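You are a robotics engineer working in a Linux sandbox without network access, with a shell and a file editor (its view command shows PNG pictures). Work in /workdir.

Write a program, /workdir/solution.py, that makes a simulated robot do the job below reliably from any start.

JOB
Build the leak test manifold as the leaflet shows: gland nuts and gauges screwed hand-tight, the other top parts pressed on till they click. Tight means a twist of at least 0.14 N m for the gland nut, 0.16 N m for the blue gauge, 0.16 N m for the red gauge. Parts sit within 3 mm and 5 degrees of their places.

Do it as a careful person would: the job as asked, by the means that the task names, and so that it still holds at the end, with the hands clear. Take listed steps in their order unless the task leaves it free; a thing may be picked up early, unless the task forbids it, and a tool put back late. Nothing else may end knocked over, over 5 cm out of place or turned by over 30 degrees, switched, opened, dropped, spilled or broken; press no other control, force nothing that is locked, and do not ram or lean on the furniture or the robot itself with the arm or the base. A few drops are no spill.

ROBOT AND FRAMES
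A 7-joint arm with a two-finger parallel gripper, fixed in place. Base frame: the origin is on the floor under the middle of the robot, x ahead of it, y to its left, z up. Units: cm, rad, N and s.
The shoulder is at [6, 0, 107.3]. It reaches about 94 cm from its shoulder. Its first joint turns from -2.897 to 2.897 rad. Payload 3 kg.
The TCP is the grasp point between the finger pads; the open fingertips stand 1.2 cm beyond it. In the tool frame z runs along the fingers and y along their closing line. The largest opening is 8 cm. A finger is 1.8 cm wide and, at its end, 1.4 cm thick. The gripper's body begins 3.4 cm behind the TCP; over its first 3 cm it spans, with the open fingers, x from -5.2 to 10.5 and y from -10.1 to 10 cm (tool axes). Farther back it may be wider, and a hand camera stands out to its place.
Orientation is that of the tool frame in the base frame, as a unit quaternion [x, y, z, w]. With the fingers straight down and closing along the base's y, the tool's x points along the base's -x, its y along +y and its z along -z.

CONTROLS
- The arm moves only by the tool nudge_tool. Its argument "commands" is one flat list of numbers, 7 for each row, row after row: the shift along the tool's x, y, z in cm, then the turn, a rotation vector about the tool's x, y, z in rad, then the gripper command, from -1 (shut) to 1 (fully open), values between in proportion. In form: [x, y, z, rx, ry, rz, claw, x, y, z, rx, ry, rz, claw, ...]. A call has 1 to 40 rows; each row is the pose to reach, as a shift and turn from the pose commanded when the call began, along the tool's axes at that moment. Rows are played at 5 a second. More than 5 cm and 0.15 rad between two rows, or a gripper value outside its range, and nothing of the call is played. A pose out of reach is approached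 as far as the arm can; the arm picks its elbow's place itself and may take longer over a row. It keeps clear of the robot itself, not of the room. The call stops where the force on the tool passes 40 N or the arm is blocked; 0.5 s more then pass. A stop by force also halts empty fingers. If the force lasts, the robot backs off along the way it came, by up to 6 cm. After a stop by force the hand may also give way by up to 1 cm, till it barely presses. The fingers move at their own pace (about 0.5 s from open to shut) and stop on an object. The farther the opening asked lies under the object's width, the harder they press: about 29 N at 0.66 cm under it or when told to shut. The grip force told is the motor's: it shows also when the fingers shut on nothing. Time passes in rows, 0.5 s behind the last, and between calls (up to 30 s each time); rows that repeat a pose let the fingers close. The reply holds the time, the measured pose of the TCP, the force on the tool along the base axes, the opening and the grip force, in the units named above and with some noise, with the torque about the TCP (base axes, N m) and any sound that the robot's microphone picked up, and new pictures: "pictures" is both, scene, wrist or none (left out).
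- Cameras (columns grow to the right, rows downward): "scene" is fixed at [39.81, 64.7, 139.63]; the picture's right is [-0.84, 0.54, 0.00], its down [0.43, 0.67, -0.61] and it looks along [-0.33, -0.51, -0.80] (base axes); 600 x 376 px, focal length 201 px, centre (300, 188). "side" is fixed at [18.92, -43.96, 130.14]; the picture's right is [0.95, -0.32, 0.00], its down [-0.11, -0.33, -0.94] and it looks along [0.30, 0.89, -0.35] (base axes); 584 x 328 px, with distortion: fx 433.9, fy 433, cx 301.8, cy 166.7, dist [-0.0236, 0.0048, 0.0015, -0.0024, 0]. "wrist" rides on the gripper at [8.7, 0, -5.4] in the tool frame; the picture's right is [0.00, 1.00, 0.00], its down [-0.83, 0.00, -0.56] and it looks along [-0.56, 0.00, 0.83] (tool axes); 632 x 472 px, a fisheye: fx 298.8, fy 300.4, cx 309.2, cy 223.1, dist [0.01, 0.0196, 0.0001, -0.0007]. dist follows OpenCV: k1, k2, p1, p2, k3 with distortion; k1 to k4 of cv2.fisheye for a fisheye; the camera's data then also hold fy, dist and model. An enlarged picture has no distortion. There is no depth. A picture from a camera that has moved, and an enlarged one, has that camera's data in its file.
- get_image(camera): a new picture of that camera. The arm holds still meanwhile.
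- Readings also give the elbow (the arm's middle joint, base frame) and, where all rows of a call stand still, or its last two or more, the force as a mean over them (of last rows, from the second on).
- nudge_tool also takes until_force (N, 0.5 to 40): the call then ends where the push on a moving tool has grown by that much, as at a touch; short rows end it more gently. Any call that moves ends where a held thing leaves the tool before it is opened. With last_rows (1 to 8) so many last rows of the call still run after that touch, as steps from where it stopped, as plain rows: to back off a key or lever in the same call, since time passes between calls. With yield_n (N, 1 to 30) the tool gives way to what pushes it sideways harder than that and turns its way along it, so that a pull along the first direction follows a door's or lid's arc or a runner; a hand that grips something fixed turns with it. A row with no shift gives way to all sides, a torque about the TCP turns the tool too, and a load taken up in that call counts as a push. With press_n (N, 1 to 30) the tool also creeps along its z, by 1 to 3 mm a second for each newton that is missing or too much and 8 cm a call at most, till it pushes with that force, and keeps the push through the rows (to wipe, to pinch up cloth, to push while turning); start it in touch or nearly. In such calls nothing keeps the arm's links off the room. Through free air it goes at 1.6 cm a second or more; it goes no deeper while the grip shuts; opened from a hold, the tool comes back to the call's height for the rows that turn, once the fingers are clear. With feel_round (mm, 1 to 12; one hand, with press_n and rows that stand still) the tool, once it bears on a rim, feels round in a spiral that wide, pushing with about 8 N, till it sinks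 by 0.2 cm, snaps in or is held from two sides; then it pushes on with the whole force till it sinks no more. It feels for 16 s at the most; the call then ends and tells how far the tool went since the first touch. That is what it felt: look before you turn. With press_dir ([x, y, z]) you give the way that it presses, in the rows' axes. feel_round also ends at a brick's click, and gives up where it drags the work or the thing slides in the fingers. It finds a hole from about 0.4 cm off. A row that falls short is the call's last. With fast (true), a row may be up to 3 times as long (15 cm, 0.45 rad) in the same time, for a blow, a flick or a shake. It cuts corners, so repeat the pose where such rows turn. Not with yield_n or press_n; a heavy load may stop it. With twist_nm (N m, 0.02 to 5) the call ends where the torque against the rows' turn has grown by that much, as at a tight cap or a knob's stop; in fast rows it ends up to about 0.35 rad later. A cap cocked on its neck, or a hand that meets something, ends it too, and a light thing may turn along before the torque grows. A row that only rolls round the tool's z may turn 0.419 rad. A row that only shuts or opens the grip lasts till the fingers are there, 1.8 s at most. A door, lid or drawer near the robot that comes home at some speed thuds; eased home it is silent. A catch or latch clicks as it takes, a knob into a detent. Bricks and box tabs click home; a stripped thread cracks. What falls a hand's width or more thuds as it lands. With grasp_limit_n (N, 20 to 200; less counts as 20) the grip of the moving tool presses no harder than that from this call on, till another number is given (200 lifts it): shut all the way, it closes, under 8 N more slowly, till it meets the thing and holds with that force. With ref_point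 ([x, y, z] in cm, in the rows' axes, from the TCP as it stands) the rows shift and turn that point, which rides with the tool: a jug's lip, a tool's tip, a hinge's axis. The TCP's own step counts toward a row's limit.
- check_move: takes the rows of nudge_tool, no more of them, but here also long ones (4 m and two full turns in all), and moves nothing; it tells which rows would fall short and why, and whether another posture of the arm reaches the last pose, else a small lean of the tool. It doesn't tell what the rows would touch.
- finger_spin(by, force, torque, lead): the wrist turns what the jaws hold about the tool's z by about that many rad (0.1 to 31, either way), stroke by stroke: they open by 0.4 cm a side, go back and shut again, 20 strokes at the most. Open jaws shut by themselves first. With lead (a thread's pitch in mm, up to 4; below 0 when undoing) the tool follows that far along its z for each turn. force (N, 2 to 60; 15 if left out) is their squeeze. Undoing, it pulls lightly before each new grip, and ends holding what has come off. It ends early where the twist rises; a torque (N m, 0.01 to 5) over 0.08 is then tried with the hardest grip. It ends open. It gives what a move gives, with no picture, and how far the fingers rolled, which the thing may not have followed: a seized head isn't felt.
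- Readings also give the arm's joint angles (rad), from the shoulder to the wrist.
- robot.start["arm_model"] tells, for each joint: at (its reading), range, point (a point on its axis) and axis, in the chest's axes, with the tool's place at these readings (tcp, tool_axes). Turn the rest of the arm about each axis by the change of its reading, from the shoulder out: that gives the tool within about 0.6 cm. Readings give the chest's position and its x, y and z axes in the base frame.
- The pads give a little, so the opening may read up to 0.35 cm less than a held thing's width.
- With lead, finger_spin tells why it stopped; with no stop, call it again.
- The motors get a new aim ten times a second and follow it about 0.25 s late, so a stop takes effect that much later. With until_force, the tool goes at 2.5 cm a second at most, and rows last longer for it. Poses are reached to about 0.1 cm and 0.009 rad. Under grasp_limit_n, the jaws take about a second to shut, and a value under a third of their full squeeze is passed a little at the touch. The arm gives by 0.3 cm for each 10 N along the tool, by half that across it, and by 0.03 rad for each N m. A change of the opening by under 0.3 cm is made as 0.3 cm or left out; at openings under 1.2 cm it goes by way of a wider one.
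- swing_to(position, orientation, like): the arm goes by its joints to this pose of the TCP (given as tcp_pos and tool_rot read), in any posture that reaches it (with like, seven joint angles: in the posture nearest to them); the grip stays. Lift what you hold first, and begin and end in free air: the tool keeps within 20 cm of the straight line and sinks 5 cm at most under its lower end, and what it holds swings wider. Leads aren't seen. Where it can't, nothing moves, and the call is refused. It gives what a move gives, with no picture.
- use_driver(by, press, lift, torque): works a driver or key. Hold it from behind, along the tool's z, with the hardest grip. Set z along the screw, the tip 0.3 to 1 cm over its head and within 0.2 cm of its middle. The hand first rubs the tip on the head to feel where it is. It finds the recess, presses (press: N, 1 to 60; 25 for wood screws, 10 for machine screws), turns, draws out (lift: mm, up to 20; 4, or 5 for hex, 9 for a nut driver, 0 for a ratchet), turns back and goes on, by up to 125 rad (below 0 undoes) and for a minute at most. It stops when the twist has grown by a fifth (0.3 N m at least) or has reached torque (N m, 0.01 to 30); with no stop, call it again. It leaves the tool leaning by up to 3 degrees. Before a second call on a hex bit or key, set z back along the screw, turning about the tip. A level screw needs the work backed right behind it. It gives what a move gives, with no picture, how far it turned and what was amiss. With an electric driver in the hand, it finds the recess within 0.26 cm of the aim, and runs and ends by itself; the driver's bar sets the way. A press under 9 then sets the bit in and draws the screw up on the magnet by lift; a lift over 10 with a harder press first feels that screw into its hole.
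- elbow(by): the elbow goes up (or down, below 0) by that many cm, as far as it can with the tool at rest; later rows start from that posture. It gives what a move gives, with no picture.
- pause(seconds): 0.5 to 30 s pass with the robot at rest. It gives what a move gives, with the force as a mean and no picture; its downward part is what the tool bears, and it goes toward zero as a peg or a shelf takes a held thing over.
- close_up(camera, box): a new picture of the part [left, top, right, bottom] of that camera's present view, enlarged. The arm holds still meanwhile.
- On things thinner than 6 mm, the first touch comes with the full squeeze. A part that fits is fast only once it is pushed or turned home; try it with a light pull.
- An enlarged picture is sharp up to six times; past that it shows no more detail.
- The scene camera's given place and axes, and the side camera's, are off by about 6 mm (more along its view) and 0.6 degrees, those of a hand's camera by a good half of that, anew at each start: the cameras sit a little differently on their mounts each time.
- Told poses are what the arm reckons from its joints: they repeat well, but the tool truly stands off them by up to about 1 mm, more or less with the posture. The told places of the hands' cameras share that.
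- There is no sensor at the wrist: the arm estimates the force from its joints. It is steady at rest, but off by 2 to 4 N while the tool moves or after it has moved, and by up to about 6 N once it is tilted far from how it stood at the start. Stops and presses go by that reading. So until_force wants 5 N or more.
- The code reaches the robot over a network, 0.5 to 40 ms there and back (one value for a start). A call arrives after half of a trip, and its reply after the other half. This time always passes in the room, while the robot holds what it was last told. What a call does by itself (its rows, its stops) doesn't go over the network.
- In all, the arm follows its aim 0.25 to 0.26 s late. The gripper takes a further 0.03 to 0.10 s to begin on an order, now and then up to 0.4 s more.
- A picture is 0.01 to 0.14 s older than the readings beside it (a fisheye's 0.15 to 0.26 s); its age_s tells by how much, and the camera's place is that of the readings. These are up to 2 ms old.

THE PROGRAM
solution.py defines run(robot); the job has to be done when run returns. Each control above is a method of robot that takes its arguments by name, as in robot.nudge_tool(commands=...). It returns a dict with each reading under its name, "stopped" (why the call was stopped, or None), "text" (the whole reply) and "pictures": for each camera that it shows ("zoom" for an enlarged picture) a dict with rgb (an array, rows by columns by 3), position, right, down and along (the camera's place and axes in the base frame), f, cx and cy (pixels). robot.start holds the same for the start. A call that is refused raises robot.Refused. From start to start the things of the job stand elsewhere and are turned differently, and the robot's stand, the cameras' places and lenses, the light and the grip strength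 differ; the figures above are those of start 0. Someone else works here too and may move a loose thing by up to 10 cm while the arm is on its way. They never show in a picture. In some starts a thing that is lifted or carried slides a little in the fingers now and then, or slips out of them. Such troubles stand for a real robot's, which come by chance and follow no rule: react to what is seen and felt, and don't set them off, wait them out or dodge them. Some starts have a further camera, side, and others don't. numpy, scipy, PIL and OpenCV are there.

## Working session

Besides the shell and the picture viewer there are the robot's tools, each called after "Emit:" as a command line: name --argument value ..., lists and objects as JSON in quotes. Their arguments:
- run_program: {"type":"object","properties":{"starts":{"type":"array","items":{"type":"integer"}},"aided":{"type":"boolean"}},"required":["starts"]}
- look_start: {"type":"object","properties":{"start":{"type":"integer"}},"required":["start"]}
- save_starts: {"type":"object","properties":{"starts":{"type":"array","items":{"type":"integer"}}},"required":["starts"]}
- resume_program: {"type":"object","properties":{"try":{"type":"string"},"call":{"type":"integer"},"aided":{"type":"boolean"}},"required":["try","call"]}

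Start 0 reads:
clock: 0.0
tcp_pos: [6.79, 37.81, 119.02]
tool_rot: [0.004, 1.0, -0.002, -0.002]
ft_force: [0.0, 0.0, 0.0]
ft_torque: [0.0, 0.0, 0.0]
width: 8.0
grip_force: 0.0
joint angles: [1.21, -0.595, 0.262, 2.316, 0.152, 1.412, 1.412]
elbow: [0.1, -9.7, 137.9]
chest position: [-0.0, 0.01, 107.29]
chest axes: [[1.0, 0.0, 0.0], [0.0, 1.0, 0.0], [0.0, 0.0, 1.0]]
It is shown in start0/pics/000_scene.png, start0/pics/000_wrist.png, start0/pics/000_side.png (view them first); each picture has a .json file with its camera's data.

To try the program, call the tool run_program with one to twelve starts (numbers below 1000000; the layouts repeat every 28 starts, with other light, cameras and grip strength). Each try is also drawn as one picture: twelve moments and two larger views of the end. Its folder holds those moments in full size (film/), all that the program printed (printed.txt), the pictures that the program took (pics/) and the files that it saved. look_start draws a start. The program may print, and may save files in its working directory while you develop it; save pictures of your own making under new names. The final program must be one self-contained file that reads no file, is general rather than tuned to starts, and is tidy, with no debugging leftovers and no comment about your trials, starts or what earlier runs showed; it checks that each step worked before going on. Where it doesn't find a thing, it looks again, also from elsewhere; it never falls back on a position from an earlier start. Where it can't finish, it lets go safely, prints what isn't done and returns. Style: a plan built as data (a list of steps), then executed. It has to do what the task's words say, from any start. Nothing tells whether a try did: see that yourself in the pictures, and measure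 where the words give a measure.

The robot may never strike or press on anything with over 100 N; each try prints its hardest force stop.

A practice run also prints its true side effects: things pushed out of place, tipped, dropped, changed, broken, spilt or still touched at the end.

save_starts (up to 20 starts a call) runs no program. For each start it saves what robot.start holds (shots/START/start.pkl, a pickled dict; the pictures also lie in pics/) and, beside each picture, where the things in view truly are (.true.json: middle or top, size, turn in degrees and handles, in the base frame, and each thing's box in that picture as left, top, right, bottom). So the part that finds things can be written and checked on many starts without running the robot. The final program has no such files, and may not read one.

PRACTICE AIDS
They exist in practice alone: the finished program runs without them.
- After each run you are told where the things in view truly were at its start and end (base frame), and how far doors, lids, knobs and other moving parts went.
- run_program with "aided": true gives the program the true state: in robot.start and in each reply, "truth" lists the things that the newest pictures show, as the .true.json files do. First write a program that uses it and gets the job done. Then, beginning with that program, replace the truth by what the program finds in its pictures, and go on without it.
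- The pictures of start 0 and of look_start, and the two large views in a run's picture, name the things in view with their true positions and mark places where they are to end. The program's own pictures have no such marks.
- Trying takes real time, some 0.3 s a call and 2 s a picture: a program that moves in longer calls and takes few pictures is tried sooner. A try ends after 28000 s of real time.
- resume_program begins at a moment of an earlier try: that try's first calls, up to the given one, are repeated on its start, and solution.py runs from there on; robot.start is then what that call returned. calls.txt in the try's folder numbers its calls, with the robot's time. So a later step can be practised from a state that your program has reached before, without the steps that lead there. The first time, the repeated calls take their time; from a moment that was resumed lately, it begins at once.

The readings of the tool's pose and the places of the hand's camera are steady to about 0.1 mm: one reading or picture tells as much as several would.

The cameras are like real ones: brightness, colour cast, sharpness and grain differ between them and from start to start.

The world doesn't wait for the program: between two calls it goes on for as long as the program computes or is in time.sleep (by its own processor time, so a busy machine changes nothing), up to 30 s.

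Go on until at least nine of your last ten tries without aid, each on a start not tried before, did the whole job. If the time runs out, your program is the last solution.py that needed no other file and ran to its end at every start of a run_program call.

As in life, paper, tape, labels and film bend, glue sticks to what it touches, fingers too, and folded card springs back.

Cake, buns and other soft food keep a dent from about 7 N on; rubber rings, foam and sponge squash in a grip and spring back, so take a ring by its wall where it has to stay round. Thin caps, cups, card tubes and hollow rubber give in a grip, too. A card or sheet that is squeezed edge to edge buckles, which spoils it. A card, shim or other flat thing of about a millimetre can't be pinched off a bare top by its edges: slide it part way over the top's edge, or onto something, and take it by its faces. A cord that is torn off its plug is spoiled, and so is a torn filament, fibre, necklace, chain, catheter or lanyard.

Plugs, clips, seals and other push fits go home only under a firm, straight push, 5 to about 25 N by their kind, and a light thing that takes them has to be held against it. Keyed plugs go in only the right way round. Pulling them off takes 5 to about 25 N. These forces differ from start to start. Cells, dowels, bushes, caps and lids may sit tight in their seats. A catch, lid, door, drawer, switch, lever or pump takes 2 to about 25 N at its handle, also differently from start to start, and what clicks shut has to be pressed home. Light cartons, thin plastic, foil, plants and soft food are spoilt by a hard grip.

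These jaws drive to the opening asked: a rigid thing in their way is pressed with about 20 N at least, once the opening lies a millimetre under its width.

```bash
cd /workdir; ls -laR . | head -50; for f in start0/pics/*.json; do echo $f; cat $f; echo; done; nproc; free -g; python3 -c "import cv2, scipy, numpy; print(cv2.__version__, scipy.__version__, numpy.__version__)"; pip list 2>/dev/null
```

```text
.:
total 16
drwxr-xr-x  4 agent agent 4096 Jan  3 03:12 .
drwxr-xr-x 22 root  root  4096 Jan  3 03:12 ..
drwxr-xr-x  2 agent agent 4096 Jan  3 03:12 pics
drwxr-xr-x  3 agent agent 4096 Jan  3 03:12 start0

./pics:
total 8
drwxr-xr-x 2 agent agent 4096 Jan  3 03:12 .
drwxr-xr-x 4 agent agent 4096 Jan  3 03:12 ..

./start0:
total 12
drwxr-xr-x 3 agent agent 4096 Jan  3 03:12 .
drwxr-xr-x 4 agent agent 4096 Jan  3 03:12 ..
drwxr-xr-x 2 agent agent 4096 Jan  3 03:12 pics

./start0/pics:
total 1016
drwxr-xr-x 2 agent agent   4096 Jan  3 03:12 .
drwxr-xr-x 3 agent agent   4096 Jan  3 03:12 ..
-rw-r--r-- 1 agent agent    195 Jan  1  1970 000_scene.json
-rw-r--r-- 1 agent agent 342584 Jan  1  1970 000_scene.png
-rw-r--r-- 1 agent agent    276 Jan  1  1970 000_side.json
-rw-r--r-- 1 agent agent 287621 Jan  1  1970 000_side.png
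-rw-r--r-- 1 agent agent    267 Jan  1  1970 000_wrist.json
-rw-r--r-- 1 agent agent 385022 Jan  1  1970 000_wrist.png
start0/pics/000_scene.json
{"position": [39.81, 64.7, 139.63], "right": [-0.8436, 0.5369, 0.0], "down": [0.4273, 0.6713, -0.6056], "along": [-0.3252, -0.5109, -0.7957], "f": 201.1, "cx": 300.0, "cy": 188.0, "age_s": 0.024}
start0/pics/000_side.json
{"position": [18.92, -43.96, 130.14], "right": [0.9472, -0.3206, 0.0], "down": [-0.1123, -0.3317, -0.9367], "along": [0.3003, 0.8873, -0.3501], "f": 433.9, "cx": 301.8, "cy": 166.7, "fy": 433.0, "dist": [-0.0236, 0.0048, 0.0015, -0.0024, 0], "model": "radial", "age_s": 0.016}
start0/pics/000_wrist.json
{"position": [-1.84, 37.92, 124.49], "right": [0.0078, 1.0, -0.0035], "down": [0.8298, -0.0046, 0.558], "along": [0.558, -0.0073, -0.8298], "f": 298.8, "cx": 309.2, "cy": 223.1, "fy": 300.4, "dist": [0.01, 0.0196, 0.0001, -0.0007], "model": "fisheye", "age_s": 0.183}
2
               total        used        free      shared  buff/cache   available
Mem:               3           0           3           0           0           3
Swap:              0           0           0
4.12.0 1.16.1 2.3.5
```

View /workdir/start0/pics/000_scene.png

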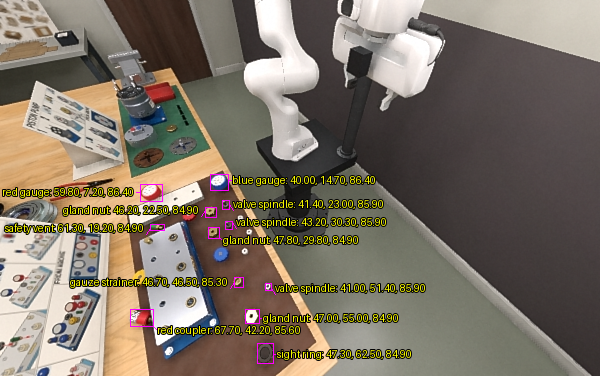

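View /workdir/start0/pics/000_wrist.png

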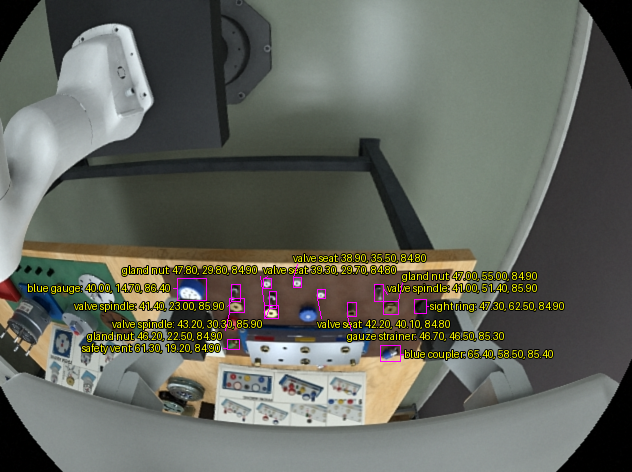

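View /workdir/start0/pics/000_side.png

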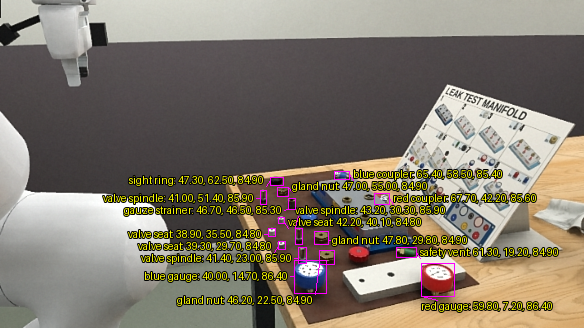

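Emit:
save_starts --starts '[0,1,2,3,4,5,6,7,8,9,10,11,12,13,14,15,16,17,18,19]'

```text
shots/0: start.pkl, pics/000_scene.true.json, pics/000_wrist.true.json, pics/000_side.true.json
shots/1: start.pkl, pics/000_scene.true.json, pics/000_wrist.true.json, pics/000_side.true.json
shots/2: start.pkl, pics/000_scene.true.json, pics/000_wrist.true.json, pics/000_side.true.json
shots/3: start.pkl, pics/000_scene.true.json, pics/000_wrist.true.json, pics/000_side.true.json
shots/4: start.pkl, pics/000_scene.true.json, pics/000_wrist.true.json, pics/000_side.true.json
shots/5: start.pkl, pics/000_scene.true.json, pics/000_wrist.true.json, pics/000_side.true.json
shots/6: start.pkl, pics/000_scene.true.json, pics/000_wrist.true.json, pics/000_side.true.json
shots/7: start.pkl, pics/000_scene.true.json, pics/000_wrist.true.json, pics/000_side.true.json
shots/8: start.pkl, pics/000_scene.true.json, pics/000_wrist.true.json, pics/000_side.true.json
shots/9: start.pkl, pics/000_scene.true.json, pics/000_wrist.true.json, pics/000_side.true.json
shots/10: start.pkl, pics/000_scene.true.json, pics/000_wrist.true.json, pics/000_side.true.json
shots/11: start.pkl, pics/000_scene.true.json, pics/000_wrist.true.json, pics/000_side.true.json
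shots/12: start.pkl, pics/000_scene.true.json, pics/000_wrist.true.json, pics/000_side.true.json
shots/13: start.pkl, pics/000_scene.true.json, pics/000_wrist.true.json, pics/000_side.true.json
shots/14: start.pkl, pics/000_scene.true.json, pics/000_wrist.true.json, pics/000_side.true.json
shots/15: start.pkl, pics/000_scene.true.json, pics/000_wrist.true.json, pics/000_side.true.json
shots/16: start.pkl, pics/000_scene.true.json, pics/000_wrist.true.json, pics/000_side.true.json
shots/17: start.pkl, pics/000_scene.true.json, pics/000_wrist.true.json, pics/000_side.true.json
shots/18: start.pkl, pics/000_scene.true.json, pics/000_wrist.true.json, pics/000_side.true.json
shots/19: start.pkl, pics/000_scene.true.json, pics/000_wrist.true.json, pics/000_side.true.json
```

Emit:
look_start --start 1

```text
clock: 0.0
tcp_pos: [34.31, 40.25, 116.12]
tool_rot: [0.002, 1.0, 0.0, -0.001]
ft_force: [0.0, 0.0, 0.0]
ft_torque: [0.0, 0.0, 0.0]
width: 8.01
grip_force: 0.1
joint angles: [0.927, -0.218, 0.03, 2.079, 0.007, 1.281, 0.956]
elbow: [6.6, 1.08, 139.89]
chest position: [0.0, 0.01, 107.32]
chest axes: [[1.0, -0.0002, 0.0], [0.0002, 1.0, 0.0], [0.0, 0.0, 1.0]]
pictures: runs/002_start1/pics/000_scene.png, runs/002_start1/pics/000_wrist.png, runs/002_start1/pics/000_side.png
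```

```bash
cd /workdir; ls shots/0 shots/0/pics; cat shots/0/pics/000_scene.true.json; echo; cat shots/0/pics/000_side.true.json; echo; cat shots/0/pics/000_wrist.true.json; python3 -c "
import pickle
d=pickle.load(open('shots/0/start.pkl','rb'))
for k,v in d.items():
    if k=='pictures':
        for c,p in v.items():
            print(c,{a:(b if a!='rgb' else b.shape) for a,b in p.items()})
    else: print(k,repr(v))
"
```

```text
shots/0:
pics
start.pkl

shots/0/pics:
000_scene.json
000_scene.png
000_scene.true.json
000_side.json
000_side.png
000_side.true.json
000_wrist.json
000_wrist.png
000_wrist.true.json
{"time_s": 0.0, "things": [{"name": "valve seat", "centre": [39.3, 29.7, 84.8], "size": [1.4, 1.4, 1.2], "yaw": -33.0, "tilt": 0, "foot_top_z": [84.2, 85.4]}, {"name": "valve spindle", "centre": [41.4, 23.0, 85.9], "size": [1.4, 1.4, 3.4], "yaw": -52.0, "tilt": 0, "foot_top_z": [84.2, 87.6], "box": [222, 200, 229, 209]}, {"name": "valve seat", "centre": [42.2, 40.1, 84.8], "size": [1.4, 1.4, 1.2], "yaw": 101.0, "tilt": 0, "foot_top_z": [84.2, 85.4]}, {"name": "valve spindle", "centre": [43.2, 30.3, 85.9], "size": [1.4, 1.4, 3.4], "yaw": -176.0, "tilt": 0, "foot_top_z": [84.2, 87.6], "box": [225, 221, 232, 229]}, {"name": "valve seat", "centre": [38.9, 35.5, 84.8], "size": [1.4, 1.4, 1.2], "yaw": -112.0, "tilt": 0, "foot_top_z": [84.2, 85.4]}, {"name": "valve spindle", "centre": [41.0, 51.4, 85.9], "size": [1.4, 1.4, 3.4], "yaw": 91.0, "tilt": 0, "foot_top_z": [84.2, 87.6], "box": [265, 283, 271, 290]}, {"name": "gauze strainer", "centre": [46.7, 46.5, 85.3], "size": [1.8, 1.8, 2.2], "yaw": 13.0, "tilt": 0, "foot_top_z": [84.2, 86.4], "box": [234, 277, 243, 287]}, {"name": "gland nut", "centre": [47.8, 29.8, 84.9], "size": [3.0, 2.6, 1.4], "yaw": -47.0, "tilt":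 0, "foot_top_z": [84.2, 85.6], "box": [208, 227, 219, 238]}, {"name": "gland nut", "centre": [47.0, 55.0, 84.9], "size": [3.0, 2.6, 1.4], "yaw": -91.0, "tilt": 0, "foot_top_z": [84.2, 85.6], "box": [245, 309, 259, 323]}, {"name": "gland nut", "centre": [46.2, 22.5, 84.9], "size": [3.0, 2.6, 1.4], "yaw": -120.0, "tilt": 0, "foot_top_z": [84.2, 85.6], "box": [205, 207, 216, 217]}, {"name": "sight ring", "centre": [47.3, 62.5, 84.9], "size": [3.3, 3.3, 1.4], "yaw": -175.0, "tilt": 0, "foot_top_z": [84.2, 85.6], "box": [257, 343, 273, 363]}, {"name": "safety vent", "centre": [61.3, 19.2, 84.9], "size": [1.7, 1.5, 3.7], "yaw": 47.0, "tilt": 90, "foot_top_z": [84.2, 85.7], "box": [150, 224, 164, 230]}, {"name": "blue gauge", "centre": [40.0, 14.7, 86.4], "size": [5.2, 5.2, 4.4], "yaw": 130.0, "tilt": 0, "foot_top_z": [84.2, 88.5], "box": [210, 174, 228, 190]}, {"name": "red gauge", "centre": [59.8, 7.2, 86.4], "size": [5.2, 5.2, 4.4], "yaw": -16.0, "tilt": 0, "foot_top_z": [84.2, 88.6], "box": [140, 184, 162, 201]}, {"name": "blue coupler", "centre": [65.4, 58.5, 85.4], "size": [2.4, 2.4, 4.6], "yaw": -47.0, "tilt": 90, "foot_top_z": [84.2, 86.6]}, {"name": "red coupler", "centre": [67.7, 42.2, 85.6], "size": [2.7, 2.7, 4.6], "yaw": 48.0, "tilt": 90, "foot_top_z": [83.7, 87.4], "box": [130, 309, 153, 326]}]}
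{"time_s": 0.0, "things": [{"name": "valve seat", "centre": [39.3, 29.7, 84.8], "size": [1.4, 1.4, 1.2], "yaw": -33.0, "tilt": 0, "foot_top_z": [84.2, 85.4], "box": [278, 241, 285, 249]}, {"name": "valve spindle", "centre": [41.4, 23.0, 85.9], "size": [1.4, 1.4, 3.4], "yaw": -52.0, "tilt": 0, "foot_top_z": [84.2, 87.6], "box": [298, 247, 306, 263]}, {"name": "valve seat", "centre": [42.2, 40.1, 84.8], "size": [1.4, 1.4, 1.2], "yaw": 101.0, "tilt": 0, "foot_top_z": [84.2, 85.4], "box": [278, 217, 284, 223]}, {"name": "valve spindle", "centre": [43.2, 30.3, 85.9], "size": [1.4, 1.4, 3.4], "yaw": -176.0, "tilt": 0, "foot_top_z": [84.2, 87.6], "box": [295, 228, 302, 244]}, {"name": "valve seat", "centre": [38.9, 35.5, 84.8], "size": [1.4, 1.4, 1.2], "yaw": -112.0, "tilt": 0, "foot_top_z": [84.2, 85.4], "box": [268, 228, 275, 236]}, {"name": "valve spindle", "centre": [41.0, 51.4, 85.9], "size": [1.4, 1.4, 3.4], "yaw": 91.0, "tilt": 0, "foot_top_z": [84.2, 87.6], "box": [260, 190, 266, 204]}, {"name": "gauze strainer", "centre": [46.7, 46.5, 85.3], "size": [1.8, 1.8, 2.2], "yaw": 13.0, "tilt": 0, "foot_top_z": [84.2, 86.4], "box": [288, 198, 295, 209]}, {"name": "gland nut", "centre": [47.8, 29.8, 84.9], "size": [3.0, 2.6, 1.4], "yaw": -47.0, "tilt": 0, "foot_top_z": [84.2, 85.6], "box": [314, 231, 328, 244]}, {"name": "gland nut", "centre": [47.0, 55.0, 84.9], "size": [3.0, 2.6, 1.4], "yaw": -91.0, "tilt": 0, "foot_top_z": [84.2, 85.6], "box": [277, 187, 288, 196]}, {"name": "gland nut", "centre": [46.2, 22.5, 84.9], "size": [3.0, 2.6, 1.4], "yaw": -120.0, "tilt": 0, "foot_top_z": [84.2, 85.6], "box": [319, 250, 334, 264]}, {"name": "sight ring", "centre": [47.3, 62.5, 84.9], "size": [3.3, 3.3, 1.4], "yaw": -175.0, "tilt": 0, "foot_top_z": [84.2, 85.6], "box": [270, 177, 283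, 185]}, {"name": "safety vent", "centre": [61.3, 19.2, 84.9], "size": [1.7, 1.5, 3.7], "yaw": 47.0, "tilt": 90, "foot_top_z": [84.2, 85.7], "box": [396, 247, 416, 257]}, {"name": "blue gauge", "centre": [40.0, 14.7, 86.4], "size": [5.2, 5.2, 4.4], "yaw": 130.0, "tilt": 0, "foot_top_z": [84.2, 88.5], "box": [294, 260, 326, 293]}, {"name": "red gauge", "centre": [59.8, 7.2, 86.4], "size": [5.2, 5.2, 4.4], "yaw": -16.0, "tilt": 0, "foot_top_z": [84.2, 88.6], "box": [421, 263, 454, 296]}, {"name": "blue coupler", "centre": [65.4, 58.5, 85.4], "size": [2.4, 2.4, 4.6], "yaw": -47.0, "tilt": 90, "foot_top_z": [84.2, 86.6], "box": [334, 171, 349, 179]}, {"name": "red coupler", "centre": [67.7, 42.2, 85.6], "size": [2.7, 2.7, 4.6], "yaw": 48.0, "tilt": 90, "foot_top_z": [83.7, 87.4], "box": [374, 193, 389, 204]}]}
{"time_s": 0.0, "things": [{"name": "valve seat", "centre": [39.3, 29.7, 84.8], "size": [1.4, 1.4, 1.2], "yaw": -33.0, "tilt": 0, "foot_top_z": [84.2, 85.4], "box": [263, 278, 271, 288]}, {"name": "valve spindle", "centre": [41.4, 23.0, 85.9], "size": [1.4, 1.4, 3.4], "yaw": -52.0, "tilt": 0, "foot_top_z": [84.2, 87.6], "box": [231, 284, 240, 301]}, {"name": "valve seat", "centre": [42.2, 40.1, 84.8], "size": [1.4, 1.4, 1.2], "yaw": 101.0, "tilt": 0, "foot_top_z": [84.2, 85.4], "box": [317, 289, 325, 298]}, {"name": "valve spindle", "centre": [43.2, 30.3, 85.9], "size": [1.4, 1.4, 3.4], "yaw": -176.0, "tilt": 0, "foot_top_z": [84.2, 87.6], "box": [269, 291, 276, 308]}, {"name": "valve seat", "centre": [38.9, 35.5, 84.8], "size": [1.4, 1.4, 1.2], "yaw": -112.0, "tilt": 0, "foot_top_z": [84.2, 85.4], "box": [293, 277, 301, 287]}, {"name": "valve spindle", "centre": [41.0, 51.4, 85.9], "size": [1.4, 1.4, 3.4], "yaw": 91.0, "tilt": 0, "foot_top_z": [84.2, 87.6], "box": [374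, 284, 383, 301]}, {"name": "gauze strainer", "centre": [46.7, 46.5, 85.3], "size": [1.8, 1.8, 2.2], "yaw": 13.0, "tilt": 0, "foot_top_z": [84.2, 86.4], "box": [347, 302, 356, 316]}, {"name": "gland nut", "centre": [47.8, 29.8, 84.9], "size": [3.0, 2.6, 1.4], "yaw": -47.0, "tilt": 0, "foot_top_z": [84.2, 85.6], "box": [264, 305, 278, 318]}, {"name": "gland nut", "centre": [47.0, 55.0, 84.9], "size": [3.0, 2.6, 1.4], "yaw": -91.0, "tilt": 0, "foot_top_z": [84.2, 85.6], "box": [383, 301, 398, 314]}, {"name": "gland nut", "centre": [46.2, 22.5, 84.9], "size": [3.0, 2.6, 1.4], "yaw": -120.0, "tilt": 0, "foot_top_z": [84.2, 85.6], "box": [229, 298, 244, 312]}, {"name": "sight ring", "centre": [47.3, 62.5, 84.9], "size": [3.3, 3.3, 1.4], "yaw": -175.0, "tilt": 0, "foot_top_z": [84.2, 85.6], "box": [414, 299, 426, 313]}, {"name": "safety vent", "centre": [61.3, 19.2, 84.9], "size": [1.7, 1.5, 3.7], "yaw": 47.0, "tilt": 90, "foot_top_z": [84.2, 85.7], "box": [227, 339, 239, 349]}, {"name": "blue gauge", "centre": [40.0, 14.7, 86.4], "size": [5.2, 5.2, 4.4], "yaw": 130.0, "tilt": 0, "foot_top_z": [84.2, 88.5], "box": [177, 278, 206, 300]}, {"name": "red gauge", "centre": [59.8, 7.2, 86.4], "size": [5.2, 5.2, 4.4], "yaw": -16.0, "tilt": 0, "foot_top_z": [84.2, 88.6]}, {"name": "blue coupler", "centre": [65.4, 58.5, 85.4], "size": [2.4, 2.4, 4.6], "yaw": -47.0, "tilt": 90, "foot_top_z": [84.2, 86.6], "box": [380, 345, 400, 361]}, {"name": "red coupler", "centre": [67.7, 42.2, 85.6], "size": [2.7, 2.7, 4.6], "yaw": 48.0, "tilt": 90, "foot_top_z": [83.7, 87.4]}]}stopped None
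text 'clock: 0.0\ntcp_pos: [6.79, 37.81, 119.02]\ntool_rot: [0.004, 1.0, -0.002, -0.002]\nft_force: [0.0, 0.0, 0.0]\nft_torque: [0.0, 0.0, 0.0]\nwidth: 8.0\ngrip_force: 0.0\njoint angles: [1.21, -0.595, 0.262, 2.316, 0.152, 1.412, 1.412]\nelbow: [0.1, -9.7, 137.9]\nchest position: [-0.0, 0.01, 107.29]\nchest axes: [[1.0, 0.0, 0.0], [0.0, 1.0, 0.0], [0.0, 0.0, 1.0]]'
clock 0.0
tcp_pos [6.79, 37.81, 119.02]
tool_rot [0.004, 1.0, -0.002, -0.002]
ft_force [0.0, 0.0, 0.0]
ft_torque [0.0, 0.0, 0.0]
width 8.0
grip_force 0.0
joint angles [1.21, -0.595, 0.262, 2.316, 0.152, 1.412, 1.412]
elbow [0.1, -9.7, 137.9]
chest position [-0.0, 0.01, 107.29]
chest axes [[1.0, 0.0, 0.0], [0.0, 1.0, 0.0], [0.0, 0.0, 1.0]]
scene {'position': array([ 39.81,  64.7 , 139.63]), 'right': array([-0.8436,  0.5369,  0.    ]), 'down': array([ 0.4273,  0.6713, -0.6056]), 'along': array([-0.3252, -0.5109, -0.7957]), 'f': 201.1, 'cx': 300.0, 'cy': 188.0, 'age_s': 0.024, 'rgb': (376, 600, 3)}
wrist {'position': array([ -1.84,  37.92, 124.49]), 'right': array([ 0.0078,  1.    , -0.0035]), 'down': array([ 0.8298, -0.0046,  0.558 ]), 'along': array([ 0.558 , -0.0073, -0.8298]), 'f': 298.8, 'cx': 309.2, 'cy': 223.1, 'fy': 300.4, 'dist': array([ 0.01  ,  0.0196,  0.0001, -0.0007]), 'model': 'fisheye', 'age_s': 0.183, 'rgb': (472, 632, 3)}
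side {'position': array([ 18.92, -43.96, 130.14]), 'right': array([ 0.9472, -0.3206,  0.    ]), 'down': array([-0.1123, -0.3317, -0.9367]), 'along': array([ 0.3003,  0.8873, -0.3501]), 'f': 433.9, 'cx': 301.8, 'cy': 166.7, 'fy': 433.0, 'dist': array([-0.0236,  0.0048,  0.0015, -0.0024,  0.    ]), 'model': 'radial', 'age_s': 0.016, 'rgb': (328, 584, 3)}
arm_model {'at': [1.21021, -0.59586, 0.26128, 2.3157, 0.15115, 1.41127, 1.41162], 'range': [[-2.86234, 2.86234], [-1.72788, 1.72788], [-2.86234, 2.86234], [0.10472, 3.03687], [-2.86234, 2.86234], [-0.57596, 3.12414], [-3.64774, 2.07694]], 'point': [[6.0, 0.0, 0.0], [6.0, 0.0, 0.0], [-0.26, -16.59, 26.15], [0.08, -9.67, 30.63], [5.39, 29.2, 32.44], [5.39, 29.2, 32.44], [6.82, 37.85, 21.71]], 'axis': [[0.0, 0.0, 1.0], [-0.9357, 0.3529, 0.0], [-0.198, -0.5251, 0.8277], [-0.9794, 0.1408, -0.145], [0.1639, 0.973, -0.1625], [-0.986, 0.1667, 0.0036], [-0.0041, -0.0031, -1.0]], 'slides': [False, False, False, False, False, False, False], 'tcp': [6.78, 37.82, 11.71], 'tool_axes': [[-1.0, 0.0083, 0.0041], [0.0083, 1.0, -0.0031], [-0.0041, -0.0031, -1.0]]}
```

View /workdir/runs/002_start1/pics/000_scene.png

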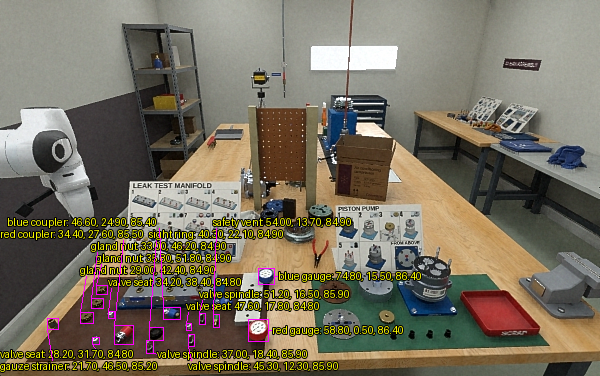

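View /workdir/runs/002_start1/pics/000_wrist.png

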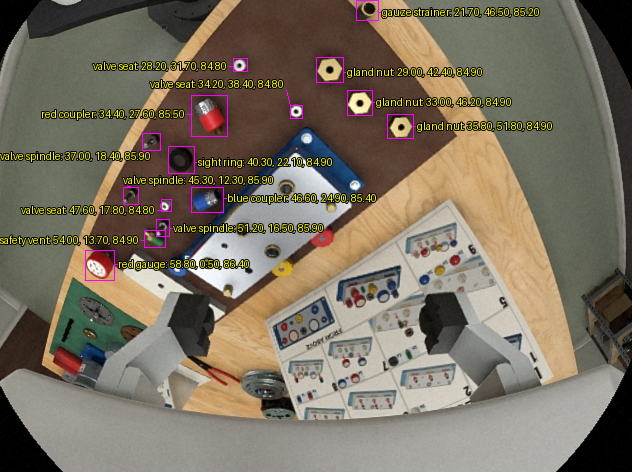

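Emit:
save_starts --starts '[20,21,22,23,24,25,26,27,28,29,30,31]'

```text
shots/20: start.pkl, pics/000_scene.true.json, pics/000_wrist.true.json, pics/000_side.true.json
shots/21: start.pkl, pics/000_scene.true.json, pics/000_wrist.true.json, pics/000_side.true.json
shots/22: start.pkl, pics/000_scene.true.json, pics/000_wrist.true.json, pics/000_side.true.json
shots/23: start.pkl, pics/000_scene.true.json, pics/000_wrist.true.json, pics/000_side.true.json
shots/24: start.pkl, pics/000_scene.true.json, pics/000_wrist.true.json, pics/000_side.true.json
shots/25: start.pkl, pics/000_scene.true.json, pics/000_wrist.true.json, pics/000_side.true.json
shots/26: start.pkl, pics/000_scene.true.json, pics/000_wrist.true.json, pics/000_side.true.json
shots/27: start.pkl, pics/000_scene.true.json, pics/000_wrist.true.json, pics/000_side.true.json
shots/28: start.pkl, pics/000_scene.true.json, pics/000_wrist.true.json, pics/000_side.true.json
shots/29: start.pkl, pics/000_scene.true.json, pics/000_wrist.true.json, pics/000_side.true.json
shots/30: start.pkl, pics/000_scene.true.json, pics/000_wrist.true.json, pics/000_side.true.json
shots/31: start.pkl, pics/000_scene.true.json, pics/000_wrist.true.json, pics/000_side.true.json
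```

```bash
cd /workdir; cat > ov.py <<'E'
import pickle, json, numpy as np, glob
for s in range(32):
    d=pickle.load(open(f'shots/{s}/start.pkl','rb'))
    th=json.load(open(f'shots/{s}/pics/000_scene.true.json'))['things']
    c=np.array([t['centre'] for t in th])
    print(s, d['tcp_pos'], 'chest', d['chest position'], list(d['pictures']), 'scene', np.round(d['pictures']['scene']['position']), d['pictures']['scene']['f'], 'n',len(th), 'min',c.min(0),'max',c.max(0))
E
python3 ov.py
```

```text
0 [6.79, 37.81, 119.02] chest [-0.0, 0.01, 107.29] ['scene', 'wrist', 'side'] scene [ 40.  65. 140.] 201.1 n 16 min [38.9  7.2 84.8] max [67.7 62.5 86.4]
1 [34.31, 40.25, 116.12] chest [0.0, 0.01, 107.32] ['scene', 'wrist', 'side'] scene [ 22. -50. 156.] 311.3 n 16 min [21.7  0.5 84.8] max [74.8 51.8 86.4]
2 [44.23, 5.54, 117.03] chest [-0.0, -0.0, 107.3] ['scene', 'wrist', 'side'] scene [ 40. -50. 140.] 220.7 n 16 min [23.9 12.6 84.8] max [53.4 68.  86.4]
3 [40.25, 26.04, 117.19] chest [0.0, 0.01, 107.29] ['scene', 'wrist', 'side'] scene [ 22.  65. 156.] 211.1 n 16 min [-13.3  22.8  84.8] max [38.4 75.2 86.4]
4 [29.83, 31.08, 116.11] chest [0.01, -0.02, 107.29] ['scene', 'wrist', 'side'] scene [ 40.  50. 156.] 307.1 n 16 min [48.9  6.9 84.8] max [72.4 59.6 86.4]
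5 [36.6, 17.53, 119.43] chest [0.0, -0.01, 107.31] ['scene', 'wrist', 'side'] scene [ 40.  65. 140.] 210.4 n 16 min [38.9  3.8 84.6] max [68.8 66.5 87.1]
6 [16.42, 37.45, 117.5] chest [-0.02, 0.0, 107.29] ['scene', 'wrist', 'side'] scene [ 22. -49. 156.] 297.9 n 16 min [43.3 12.2 84.8] max [72.8 65.  86.4]
7 [5.05, 37.09, 111.14] chest [0.0, -0.01, 107.3] ['scene', 'wrist', 'side'] scene [ 40.  50. 156.] 272.5 n 16 min [ 3.4 37.5 84.8] max [52.1 67.6 86.4]
8 [31.93, 34.74, 117.3] chest [0.01, 0.01, 107.34] ['scene', 'wrist', 'side'] scene [ 40. -50. 156.] 241.0 n 16 min [36.9  8.8 84.6] max [71.5 70.  86.6]
9 [10.18, 49.63, 110.75] chest [-0.03, 0.01, 107.3] ['scene', 'wrist', 'side'] scene [ 40.  65. 156.] 247.7 n 16 min [-8.  31.8 84.8] max [44.5 75.9 86.6]
10 [46.23, 23.82, 119.37] chest [0.0, -0.02, 107.31] ['scene', 'wrist', 'side'] scene [  5.  65. 156.] 229.1 n 16 min [-0.8 22.5 84.6] max [59.2 78.5 86.4]
11 [8.14, 46.64, 113.35] chest [0.02, 0.01, 107.31] ['scene', 'wrist', 'side'] scene [  5.  65. 156.] 307.6 n 16 min [17.1 16.9 84.8] max [68.6 62.3 86.4]
12 [36.03, 20.82, 114.07] chest [0.02, -0.0, 107.3] ['scene', 'wrist', 'side'] scene [ 40. -50. 140.] 240.9 n 16 min [ 48.9 -38.   84.8] max [92.6 11.2 87.1]
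13 [11.59, 46.31, 116.36] chest [-0.01, -0.0, 107.3] ['scene', 'wrist', 'side'] scene [ 22.  65. 156.] 309.5 n 16 min [39.3  0.6 84.8] max [67.6 60.2 86.4]
14 [47.31, -13.93, 119.03] chest [-0.01, -0.0, 107.29] ['scene', 'wrist', 'side'] scene [ 40. -50. 156.] 201.1 n 16 min [  8.9 -66.5  84.8] max [ 65.  -33.4  86.6]
15 [30.14, 22.2, 116.96] chest [0.0, 0.01, 107.3] ['scene', 'wrist', 'side'] scene [ 22.  65. 156.] 201.1 n 16 min [38.9 13.2 84.8] max [67.7 71.8 86.4]
16 [33.97, 16.38, 115.35] chest [-0.01, 0.02, 107.3] ['scene', 'wrist', 'side'] scene [ 22. -50. 156.] 243.1 n 16 min [47.4  2.8 84.8] max [77.9 62.6 86.4]
17 [12.43, 49.43, 116.35] chest [0.0, -0.01, 107.29] ['scene', 'wrist', 'side'] scene [ 40.  65. 156.] 233.8 n 16 min [31.1 10.4 84.8] max [82.7 64.4 86.6]
18 [38.63, 1.71, 112.94] chest [0.01, 0.0, 107.31] ['scene', 'wrist', 'side'] scene [ 22.  50. 156.] 219.1 n 16 min [39.   7.5 84.7] max [69.3 58.  87.1]
19 [17.33, 43.47, 116.74] chest [0.0, 0.02, 107.32] ['scene', 'wrist', 'side'] scene [ 22.  50. 140.] 227.4 n 16 min [38.5 15.7 84.8] max [67.5 69.9 86.4]
20 [46.64, 22.96, 119.34] chest [0.01, 0.01, 107.3] ['scene', 'wrist', 'side'] scene [ 22.  65. 140.] 232.3 n 16 min [31.9  9.9 84.7] max [63.8 72.2 86.4]
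21 [35.2, 41.78, 113.62] chest [-0.01, 0.01, 107.28] ['scene', 'wrist', 'side'] scene [ 40. -65. 156.] 252.1 n 16 min [41.5 12.6 84.8] max [68.8 69.4 86.4]
22 [13.66, 53.18, 112.45] chest [-0.01, -0.01, 107.31] ['scene', 'wrist', 'side'] scene [ 22.  65. 156.] 226.5 n 16 min [31.3 23.4 84.8] max [81.3 52.  86.4]
23 [30.5, 44.58, 111.28] chest [-0.01, 0.0, 107.3] ['scene', 'wrist', 'side'] scene [  5. -65. 156.] 241.5 n 16 min [53.3  2.5 84.8] max [84.7 59.5 86.4]
24 [35.37, 36.06, 120.08] chest [0.01, -0.01, 107.3] ['scene', 'wrist', 'side'] scene [ 22. -50. 156.] 274.4 n 16 min [37.1  5.4 84.8] max [68.6 61.4 86. ]
25 [-3.34, 42.68, 111.23] chest [-0.0, 0.0, 107.28] ['scene', 'wrist', 'side'] scene [ 40.  50. 156.] 201.1 n 16 min [ 5.  20.  84.8] max [59.  61.  86.4]
26 [43.99, 32.95, 115.88] chest [-0.01, -0.02, 107.32] ['scene', 'wrist', 'side'] scene [  5. -65. 156.] 280.9 n 16 min [43.8 -8.9 84.8] max [97.2 34.4 86.4]
27 [39.52, 11.1, 110.47] chest [0.01, -0.01, 107.31] ['scene', 'wrist', 'side'] scene [ 40.  50. 156.] 211.4 n 16 min [ 7.2 21.1 84.8] max [50.8 66.5 86.4]
28 [22.41, 33.15, 120.08] chest [-0.0, 0.0, 107.3] ['scene', 'wrist', 'side'] scene [ 40.  65. 140.] 217.0 n 16 min [38.9  7.2 84.8] max [67.7 62.5 86.4]
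29 [52.6, 7.16, 116.93] chest [-0.01, -0.0, 107.29] ['scene', 'wrist', 'side'] scene [ 40. -50. 156.] 218.7 n 16 min [21.7  0.5 84.8] max [74.8 51.8 86.4]
30 [41.35, 30.31, 118.67] chest [0.02, 0.0, 107.29] ['scene', 'wrist', 'side'] scene [ 40.  65. 156.] 296.1 n 16 min [23.9 12.6 84.8] max [53.4 68.  86.4]
31 [-2.78, 48.41, 119.35] chest [-0.01, -0.01, 107.3] ['scene', 'wrist', 'side'] scene [ 40.  65. 156.] 248.8 n 16 min [-13.3  22.8  84.8] max [38.4 75.2 86.4]
```

```bash
mkdir -p /workdir/dev; cd /workdir; cat > dev/base.py <<'E'
import numpy as np, cv2, pickle, json
from scipy.spatial.transform import Rotation as Rot

def down(yaw):
    """fingers down; tool x points along -(cos yaw, sin yaw)"""
    c, s = np.cos(yaw), np.sin(yaw)
    return np.array([[-c, -s, 0], [-s, c, 0], [0, 0, -1.]])

class Arm:
    def __init__(s, robot):
        s.r = robot; s.last = robot.start; s.claw = 1.0
    @property
    def p(s): return np.array(s.last['tcp_pos'], float)
    @property
    def R(s): return Rot.from_quat(s.last['tool_rot']).as_matrix()
    def move(s, p, R=None, claw=None, step=4.0, hold=1, **kw):
        R0, p0 = s.R, s.p
        if R is None: R = R0
        if claw is not None: s.claw = claw
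        d = R0.T @ (np.array(p, float) - p0); rv = Rot.from_matrix(R0.T @ R).as_rotvec()
        n = int(max(1, np.ceil(np.linalg.norm(d) / step), np.ceil(np.linalg.norm(rv) / .14)))
        rows = [list(d * k / n) + list(rv * k / n) + [s.claw] for k in range(1, n + 1)]
        rows += [rows[-1]] * hold
        s.last = s.r.nudge_tool(commands=[float(v) for r in rows for v in r], **kw)
        return s.last
E
cat dev/base.py > solution.py; cat >> solution.py <<'E'

def run(robot):
    a = Arm(robot)
    print(robot.start.get('truth'))
    a.move([30,38,119], down(0))
    a.move([52,38,112], down(0))
    print(a.last['text'])
    r = robot.get_image(camera='wrist'); print(r['text']); print(r.keys())
    r = robot.close_up(camera='wrist', box=[160,100,460,330]); print(r['text']); print({k:v for k,v in r['pictures']['zoom'].items() if k!='rgb'}, r['pictures']['zoom']['rgb'].shape)
    R = Rot.from_rotvec([0,-0.45,0]).as_matrix() @ down(0)
    a.move([62,38,112], R)
    r = robot.get_image(camera='wrist'); print(r['text'])
    r = robot.close_up(camera='wrist', box=[160,60,460,300])
    r = robot.close_up(camera='side', box=[400,70,584,250])
E
```

```text
(no output)
```

Emit:
run_program --starts '[0]' --aided true

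```text
start 0: the program ran to its end; ended at 5 s after 8 calls; force stops 0; side effects: none; picture: runs/004_start0/film.png
truly, at the start (base frame, cm): valve seat middle [39.3, 29.7, 84.8], turned -33.0 degrees; valve spindle middle [41.4, 23.0, 85.9], turned -52.0 degrees; valve seat middle [42.2, 40.1, 84.8], turned 101.0 degrees; valve spindle middle [43.2, 30.3, 85.9], turned -176.0 degrees; valve seat middle [38.9, 35.5, 84.8], turned -112.0 degrees; valve spindle middle [41.0, 51.4, 85.9], turned 91.0 degrees; gauze strainer middle [46.7, 46.5, 85.3], turned 13.0 degrees; gland nut middle [47.8, 29.8, 84.9], turned -47.0 degrees; gland nut middle [47.0, 55.0, 84.9], turned -91.0 degrees; gland nut middle [46.2, 22.5, 84.9], turned -120.0 degrees; sight ring middle [47.3, 62.5, 84.9], turned -175.0 degrees; safety vent middle [61.3, 19.2, 84.9], turned 47.0 degrees; blue gauge middle [40.0, 14.7, 86.4], turned 130.0 degrees; red gauge middle [59.8, 7.2, 86.4], turned -16.0 degrees; blue coupler middle [65.4, 58.5, 85.4], turned -47.0 degrees; red coupler middle [67.7, 42.2, 85.6], turned 48.0 degrees
truly, at the end (base frame, cm): valve seat middle [39.3, 29.7, 84.8], turned -33.0 degrees; valve spindle middle [41.4, 23.0, 85.9], turned -52.0 degrees; valve seat middle [42.2, 40.1, 84.8], turned 101.0 degrees; valve spindle middle [43.2, 30.3, 85.9], turned -176.0 degrees; valve seat middle [38.9, 35.5, 84.8], turned -112.0 degrees; valve spindle middle [41.0, 51.4, 85.9], turned 91.0 degrees; gauze strainer middle [46.7, 46.5, 85.3], turned 13.0 degrees; gland nut middle [47.8, 29.8, 84.9], turned -47.0 degrees; gland nut middle [47.0, 55.0, 84.9], turned -91.0 degrees; gland nut middle [46.2, 22.5, 84.9], turned -120.0 degrees; sight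 ring middle [47.3, 62.5, 84.9], turned -175.0 degrees; safety vent middle [61.3, 19.2, 84.9], turned 47.0 degrees; blue gauge middle [40.0, 14.7, 86.4], turned 130.0 degrees; red gauge middle [59.8, 7.2, 86.4], turned -16.0 degrees; blue coupler middle [65.4, 58.5, 85.4], turned -47.0 degrees; red coupler middle [67.7, 42.2, 85.6], turned 48.0 degrees
spindle', 'centre': [43.2, 30.3, 85.9], 'size': [1.4, 1.4, 3.4], 'yaw': -176.0, 'tilt': 0, 'foot_top_z': [84.2, 87.6]}, {'name': 'valve seat', 'centre': [38.9, 35.5, 84.8], 'size': [1.4, 1.4, 1.2], 'yaw': -112.0, 'tilt': 0, 'foot_top_z': [84.2, 85.4]}, {'name': 'valve spindle', 'centre': [41.0, 51.4, 85.9], 'size': [1.4, 1.4, 3.4], 'yaw': 91.0, 'tilt': 0, 'foot_top_z': [84.2, 87.6]}, {'name': 'gauze strainer', 'centre': [46.7, 46.5, 85.3], 'size': [1.8, 1.8, 2.2], 'yaw': 13.0, 'tilt': 0, 'foot_top_z': [84.2, 86.4]}, {'name': 'gland nut', 'centre': [47.8, 29.8, 84.9], 'size': [3.0, 2.6, 1.4], 'yaw': -47.0, 'tilt': 0, 'foot_top_z': [84.2, 85.6]}, {'name': 'gland nut', 'centre': [47.0, 55.0, 84.9], 'size': [3.0, 2.6, 1.4], 'yaw': -91.0, 'tilt': 0, 'foot_top_z': [84.2, 85.6]}, {'name': 'gland nut', 'centre': [46.2, 22.5, 84.9], 'size': [3.0, 2.6, 1.4], 'yaw': -120.0, 'tilt': 0, 'foot_top_z': [84.2, 85.6]}, {'name': 'sight ring', 'centre': [47.3, 62.5, 84.9], 'size': [3.3, 3.3, 1.4], 'yaw': -175.0, 'tilt': 0, 'foot_top_z': [84.2, 85.6]}, {'name': 'safety vent', 'centre': [61.3, 19.2, 84.9], 'size': [1.7, 1.5, 3.7], 'yaw': 47.0, 'tilt': 90, 'foot_top_z': [84.2, 85.7]}, {'name': 'blue gauge', 'centre': [40.0, 14.7, 86.4], 'size': [5.2, 5.2, 4.4], 'yaw': 130.0, 'tilt': 0, 'foot_top_z': [84.2, 88.5]}, {'name': 'red gauge', 'centre': [59.8, 7.2, 86.4], 'size': [5.2, 5.2, 4.4], 'yaw': -16.0, 'tilt': 0, 'foot_top_z': [84.2, 88.6]}, {'name':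 'blue coupler', 'centre': [65.4, 58.5, 85.4], 'size': [2.4, 2.4, 4.6], 'yaw': -47.0, 'tilt': 90, 'foot_top_z': [84.2, 86.6]}, {'name': 'red coupler', 'centre': [67.7, 42.2, 85.6], 'size': [2.7, 2.7, 4.6], 'yaw': 48.0, 'tilt': 90, 'foot_top_z': [83.7, 87.4]}]
clock: 3.9
tcp_pos: [51.95, 37.97, 111.89]
tool_rot: [0.002, 1.0, 0.001, -0.001]
ft_force: [-0.2, -0.8, 0.1]
ft_torque: [0.09, 0.05, -0.01]
width: 8.0
grip_force: 0.1
joint angles: [0.85, 0.119, -0.169, 1.796, 0.023, 1.229, 0.679]
elbow: [14.82, 7.99, 137.7]
joints allow a turn about the tool's z of: [1.396, -4.363]
chest position: [0.01, 0.01, 107.29]
chest axes: [[1.0, -0.0001, 0.0], [0.0001, 1.0, 0.0], [0.0, 0.0, 1.0]]
taken
dict_keys(['stopped', 'text', 'taken', 'truth', 'pictures'])
1.82 times; it has an f, cx and cy of its own
{'position': array([ 43.31,  38.03, 117.37]), 'right': array([4.e-03, 1.e+00, 9.e-04]), 'down': array([ 0.8281, -0.0038,  0.5605]), 'along': array([ 0.5605, -0.0014, -0.8281]), 'f': 544.3, 'cx': 313.8, 'cy': 334.5, 'age_s': 0.2} (632, 632, 3)
taken
```

```bash
cd /workdir; ls -R runs/004_start0; cat runs/004_start0/calls.txt
```

```text
runs/004_start0:
calls.txt
film
film.png
pics
printed.txt
solution.py

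runs/004_start0/film:
00_0s.png
01_0s.png
02_0s.png
03_5s.png
04_5s.png
05_5s.png
06_5s.png
07_5s.png
08_5s.png
09_5s.png
10_5s.png
11_5s.png

runs/004_start0/pics:
000_scene.json
000_scene.png
000_side.json
000_side.png
000_wrist.json
000_wrist.png
003_wrist.json
003_wrist.png
004_zoom.json
004_zoom.png
007_wrist.json
007_wrist.png
008_zoom.json
008_zoom.png
009_zoom.json
009_zoom.png
1 1.9 s nudge_tool
2 3.9 s nudge_tool
3 3.9 s get_image
4 3.9 s close_up
5 5.4 s nudge_tool
6 5.4 s get_image
7 5.5 s close_up
8 5.5 s close_up
```

View /workdir/runs/004_start0/film.png

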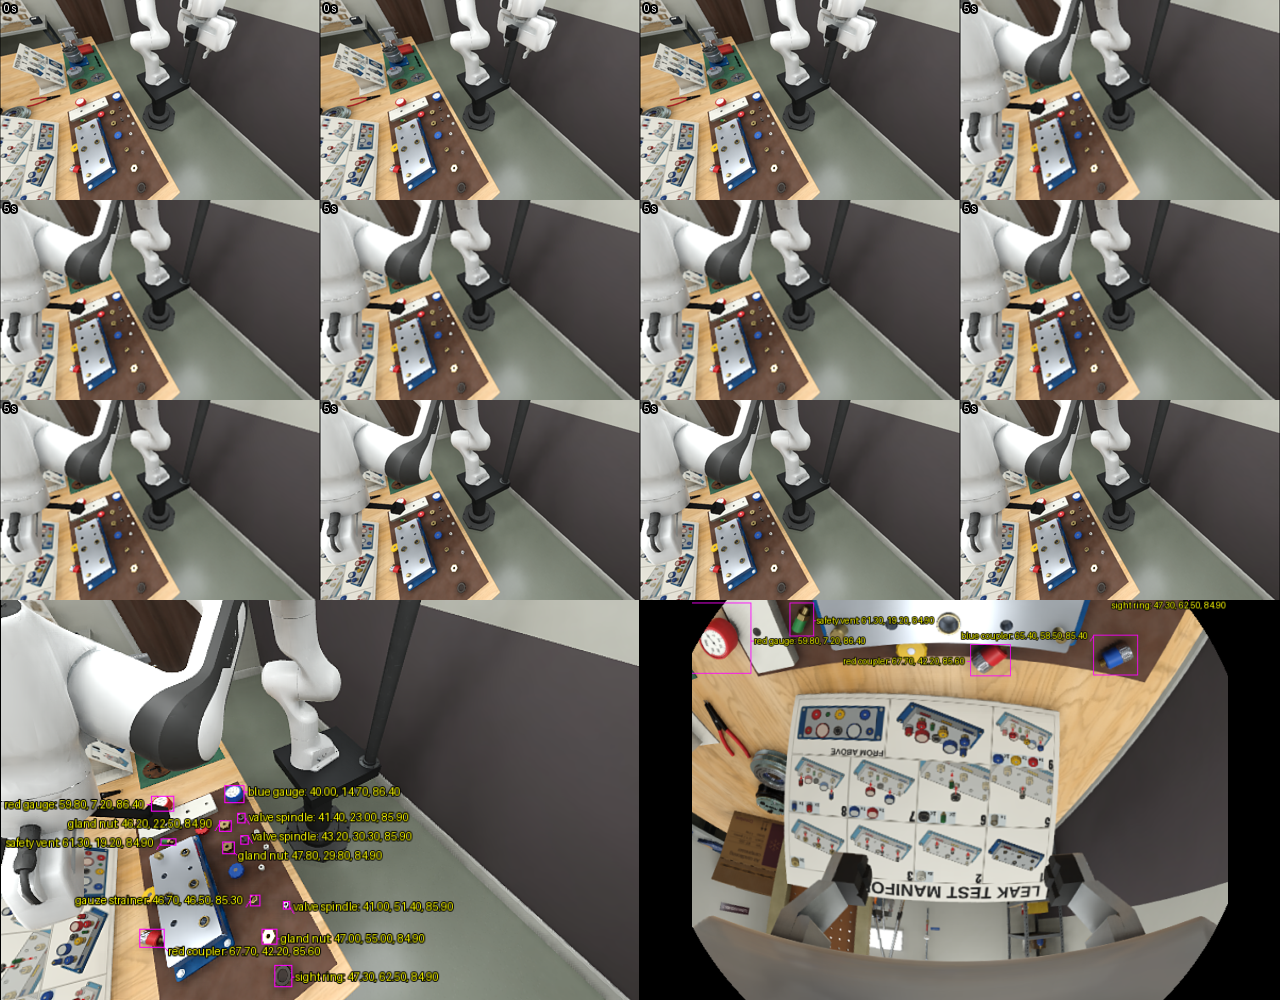

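```bash
cd /workdir; cat dev/base.py > solution.py; cat >> solution.py <<'E'

def run(robot):
    a = Arm(robot)
    a.move([30,38,119], down(0))
    a.move([52,38,112], down(0))
    r = robot.close_up(camera='wrist', box=[60,60,300,300])
    r = robot.close_up(camera='wrist', box=[260,60,500,300])
    R = Rot.from_rotvec([0,-0.55,0]).as_matrix() @ down(0)
    a.move([62,36,113], R)
    r = robot.get_image(camera='wrist')
    for y in (130,205,275):
        for x in (165,250,335,415):
            r = robot.close_up(camera='wrist', box=[x-55,y-55,x+55,y+55])
E
```

```text
(no output)
```

Emit:
run_program --starts '[0]'

```text
start 0: the program ran to its end; ended at 6 s after 18 calls; force stops 0; side effects: none; picture: runs/005_start0/film.png
truly, at the start (base frame, cm): valve seat middle [39.3, 29.7, 84.8], turned -33.0 degrees; valve spindle middle [41.4, 23.0, 85.9], turned -52.0 degrees; valve seat middle [42.2, 40.1, 84.8], turned 101.0 degrees; valve spindle middle [43.2, 30.3, 85.9], turned -176.0 degrees; valve seat middle [38.9, 35.5, 84.8], turned -112.0 degrees; valve spindle middle [41.0, 51.4, 85.9], turned 91.0 degrees; gauze strainer middle [46.7, 46.5, 85.3], turned 13.0 degrees; gland nut middle [47.8, 29.8, 84.9], turned -47.0 degrees; gland nut middle [47.0, 55.0, 84.9], turned -91.0 degrees; gland nut middle [46.2, 22.5, 84.9], turned -120.0 degrees; sight ring middle [47.3, 62.5, 84.9], turned -175.0 degrees; safety vent middle [61.3, 19.2, 84.9], turned 47.0 degrees; blue gauge middle [40.0, 14.7, 86.4], turned 130.0 degrees; red gauge middle [59.8, 7.2, 86.4], turned -16.0 degrees; blue coupler middle [65.4, 58.5, 85.4], turned -47.0 degrees; red coupler middle [67.7, 42.2, 85.6], turned 48.0 degrees
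truly, at the end (base frame, cm): valve seat middle [39.3, 29.7, 84.8], turned -33.0 degrees; valve spindle middle [41.4, 23.0, 85.9], turned -52.0 degrees; valve seat middle [42.2, 40.1, 84.8], turned 101.0 degrees; valve spindle middle [43.2, 30.3, 85.9], turned -176.0 degrees; valve seat middle [38.9, 35.5, 84.8], turned -112.0 degrees; valve spindle middle [41.0, 51.4, 85.9], turned 91.0 degrees; gauze strainer middle [46.7, 46.5, 85.3], turned 13.0 degrees; gland nut middle [47.8, 29.8, 84.9], turned -47.0 degrees; gland nut middle [47.0, 55.0, 84.9], turned -91.0 degrees; gland nut middle [46.2, 22.5, 84.9], turned -120.0 degrees; sight ring middle [47.3, 62.5, 84.9], turned -175.0 degrees; safety vent middle [61.3, 19.2, 84.9], turned 47.0 degrees; blue gauge middle [40.0, 14.7, 86.4], turned 130.0 degrees; red gauge middle [59.8, 7.2, 86.4], turned -16.0 degrees; blue coupler middle [65.4, 58.5, 85.4], turned -47.0 degrees; red coupler middle [67.7, 42.2, 85.6], turned 48.0 degrees
```

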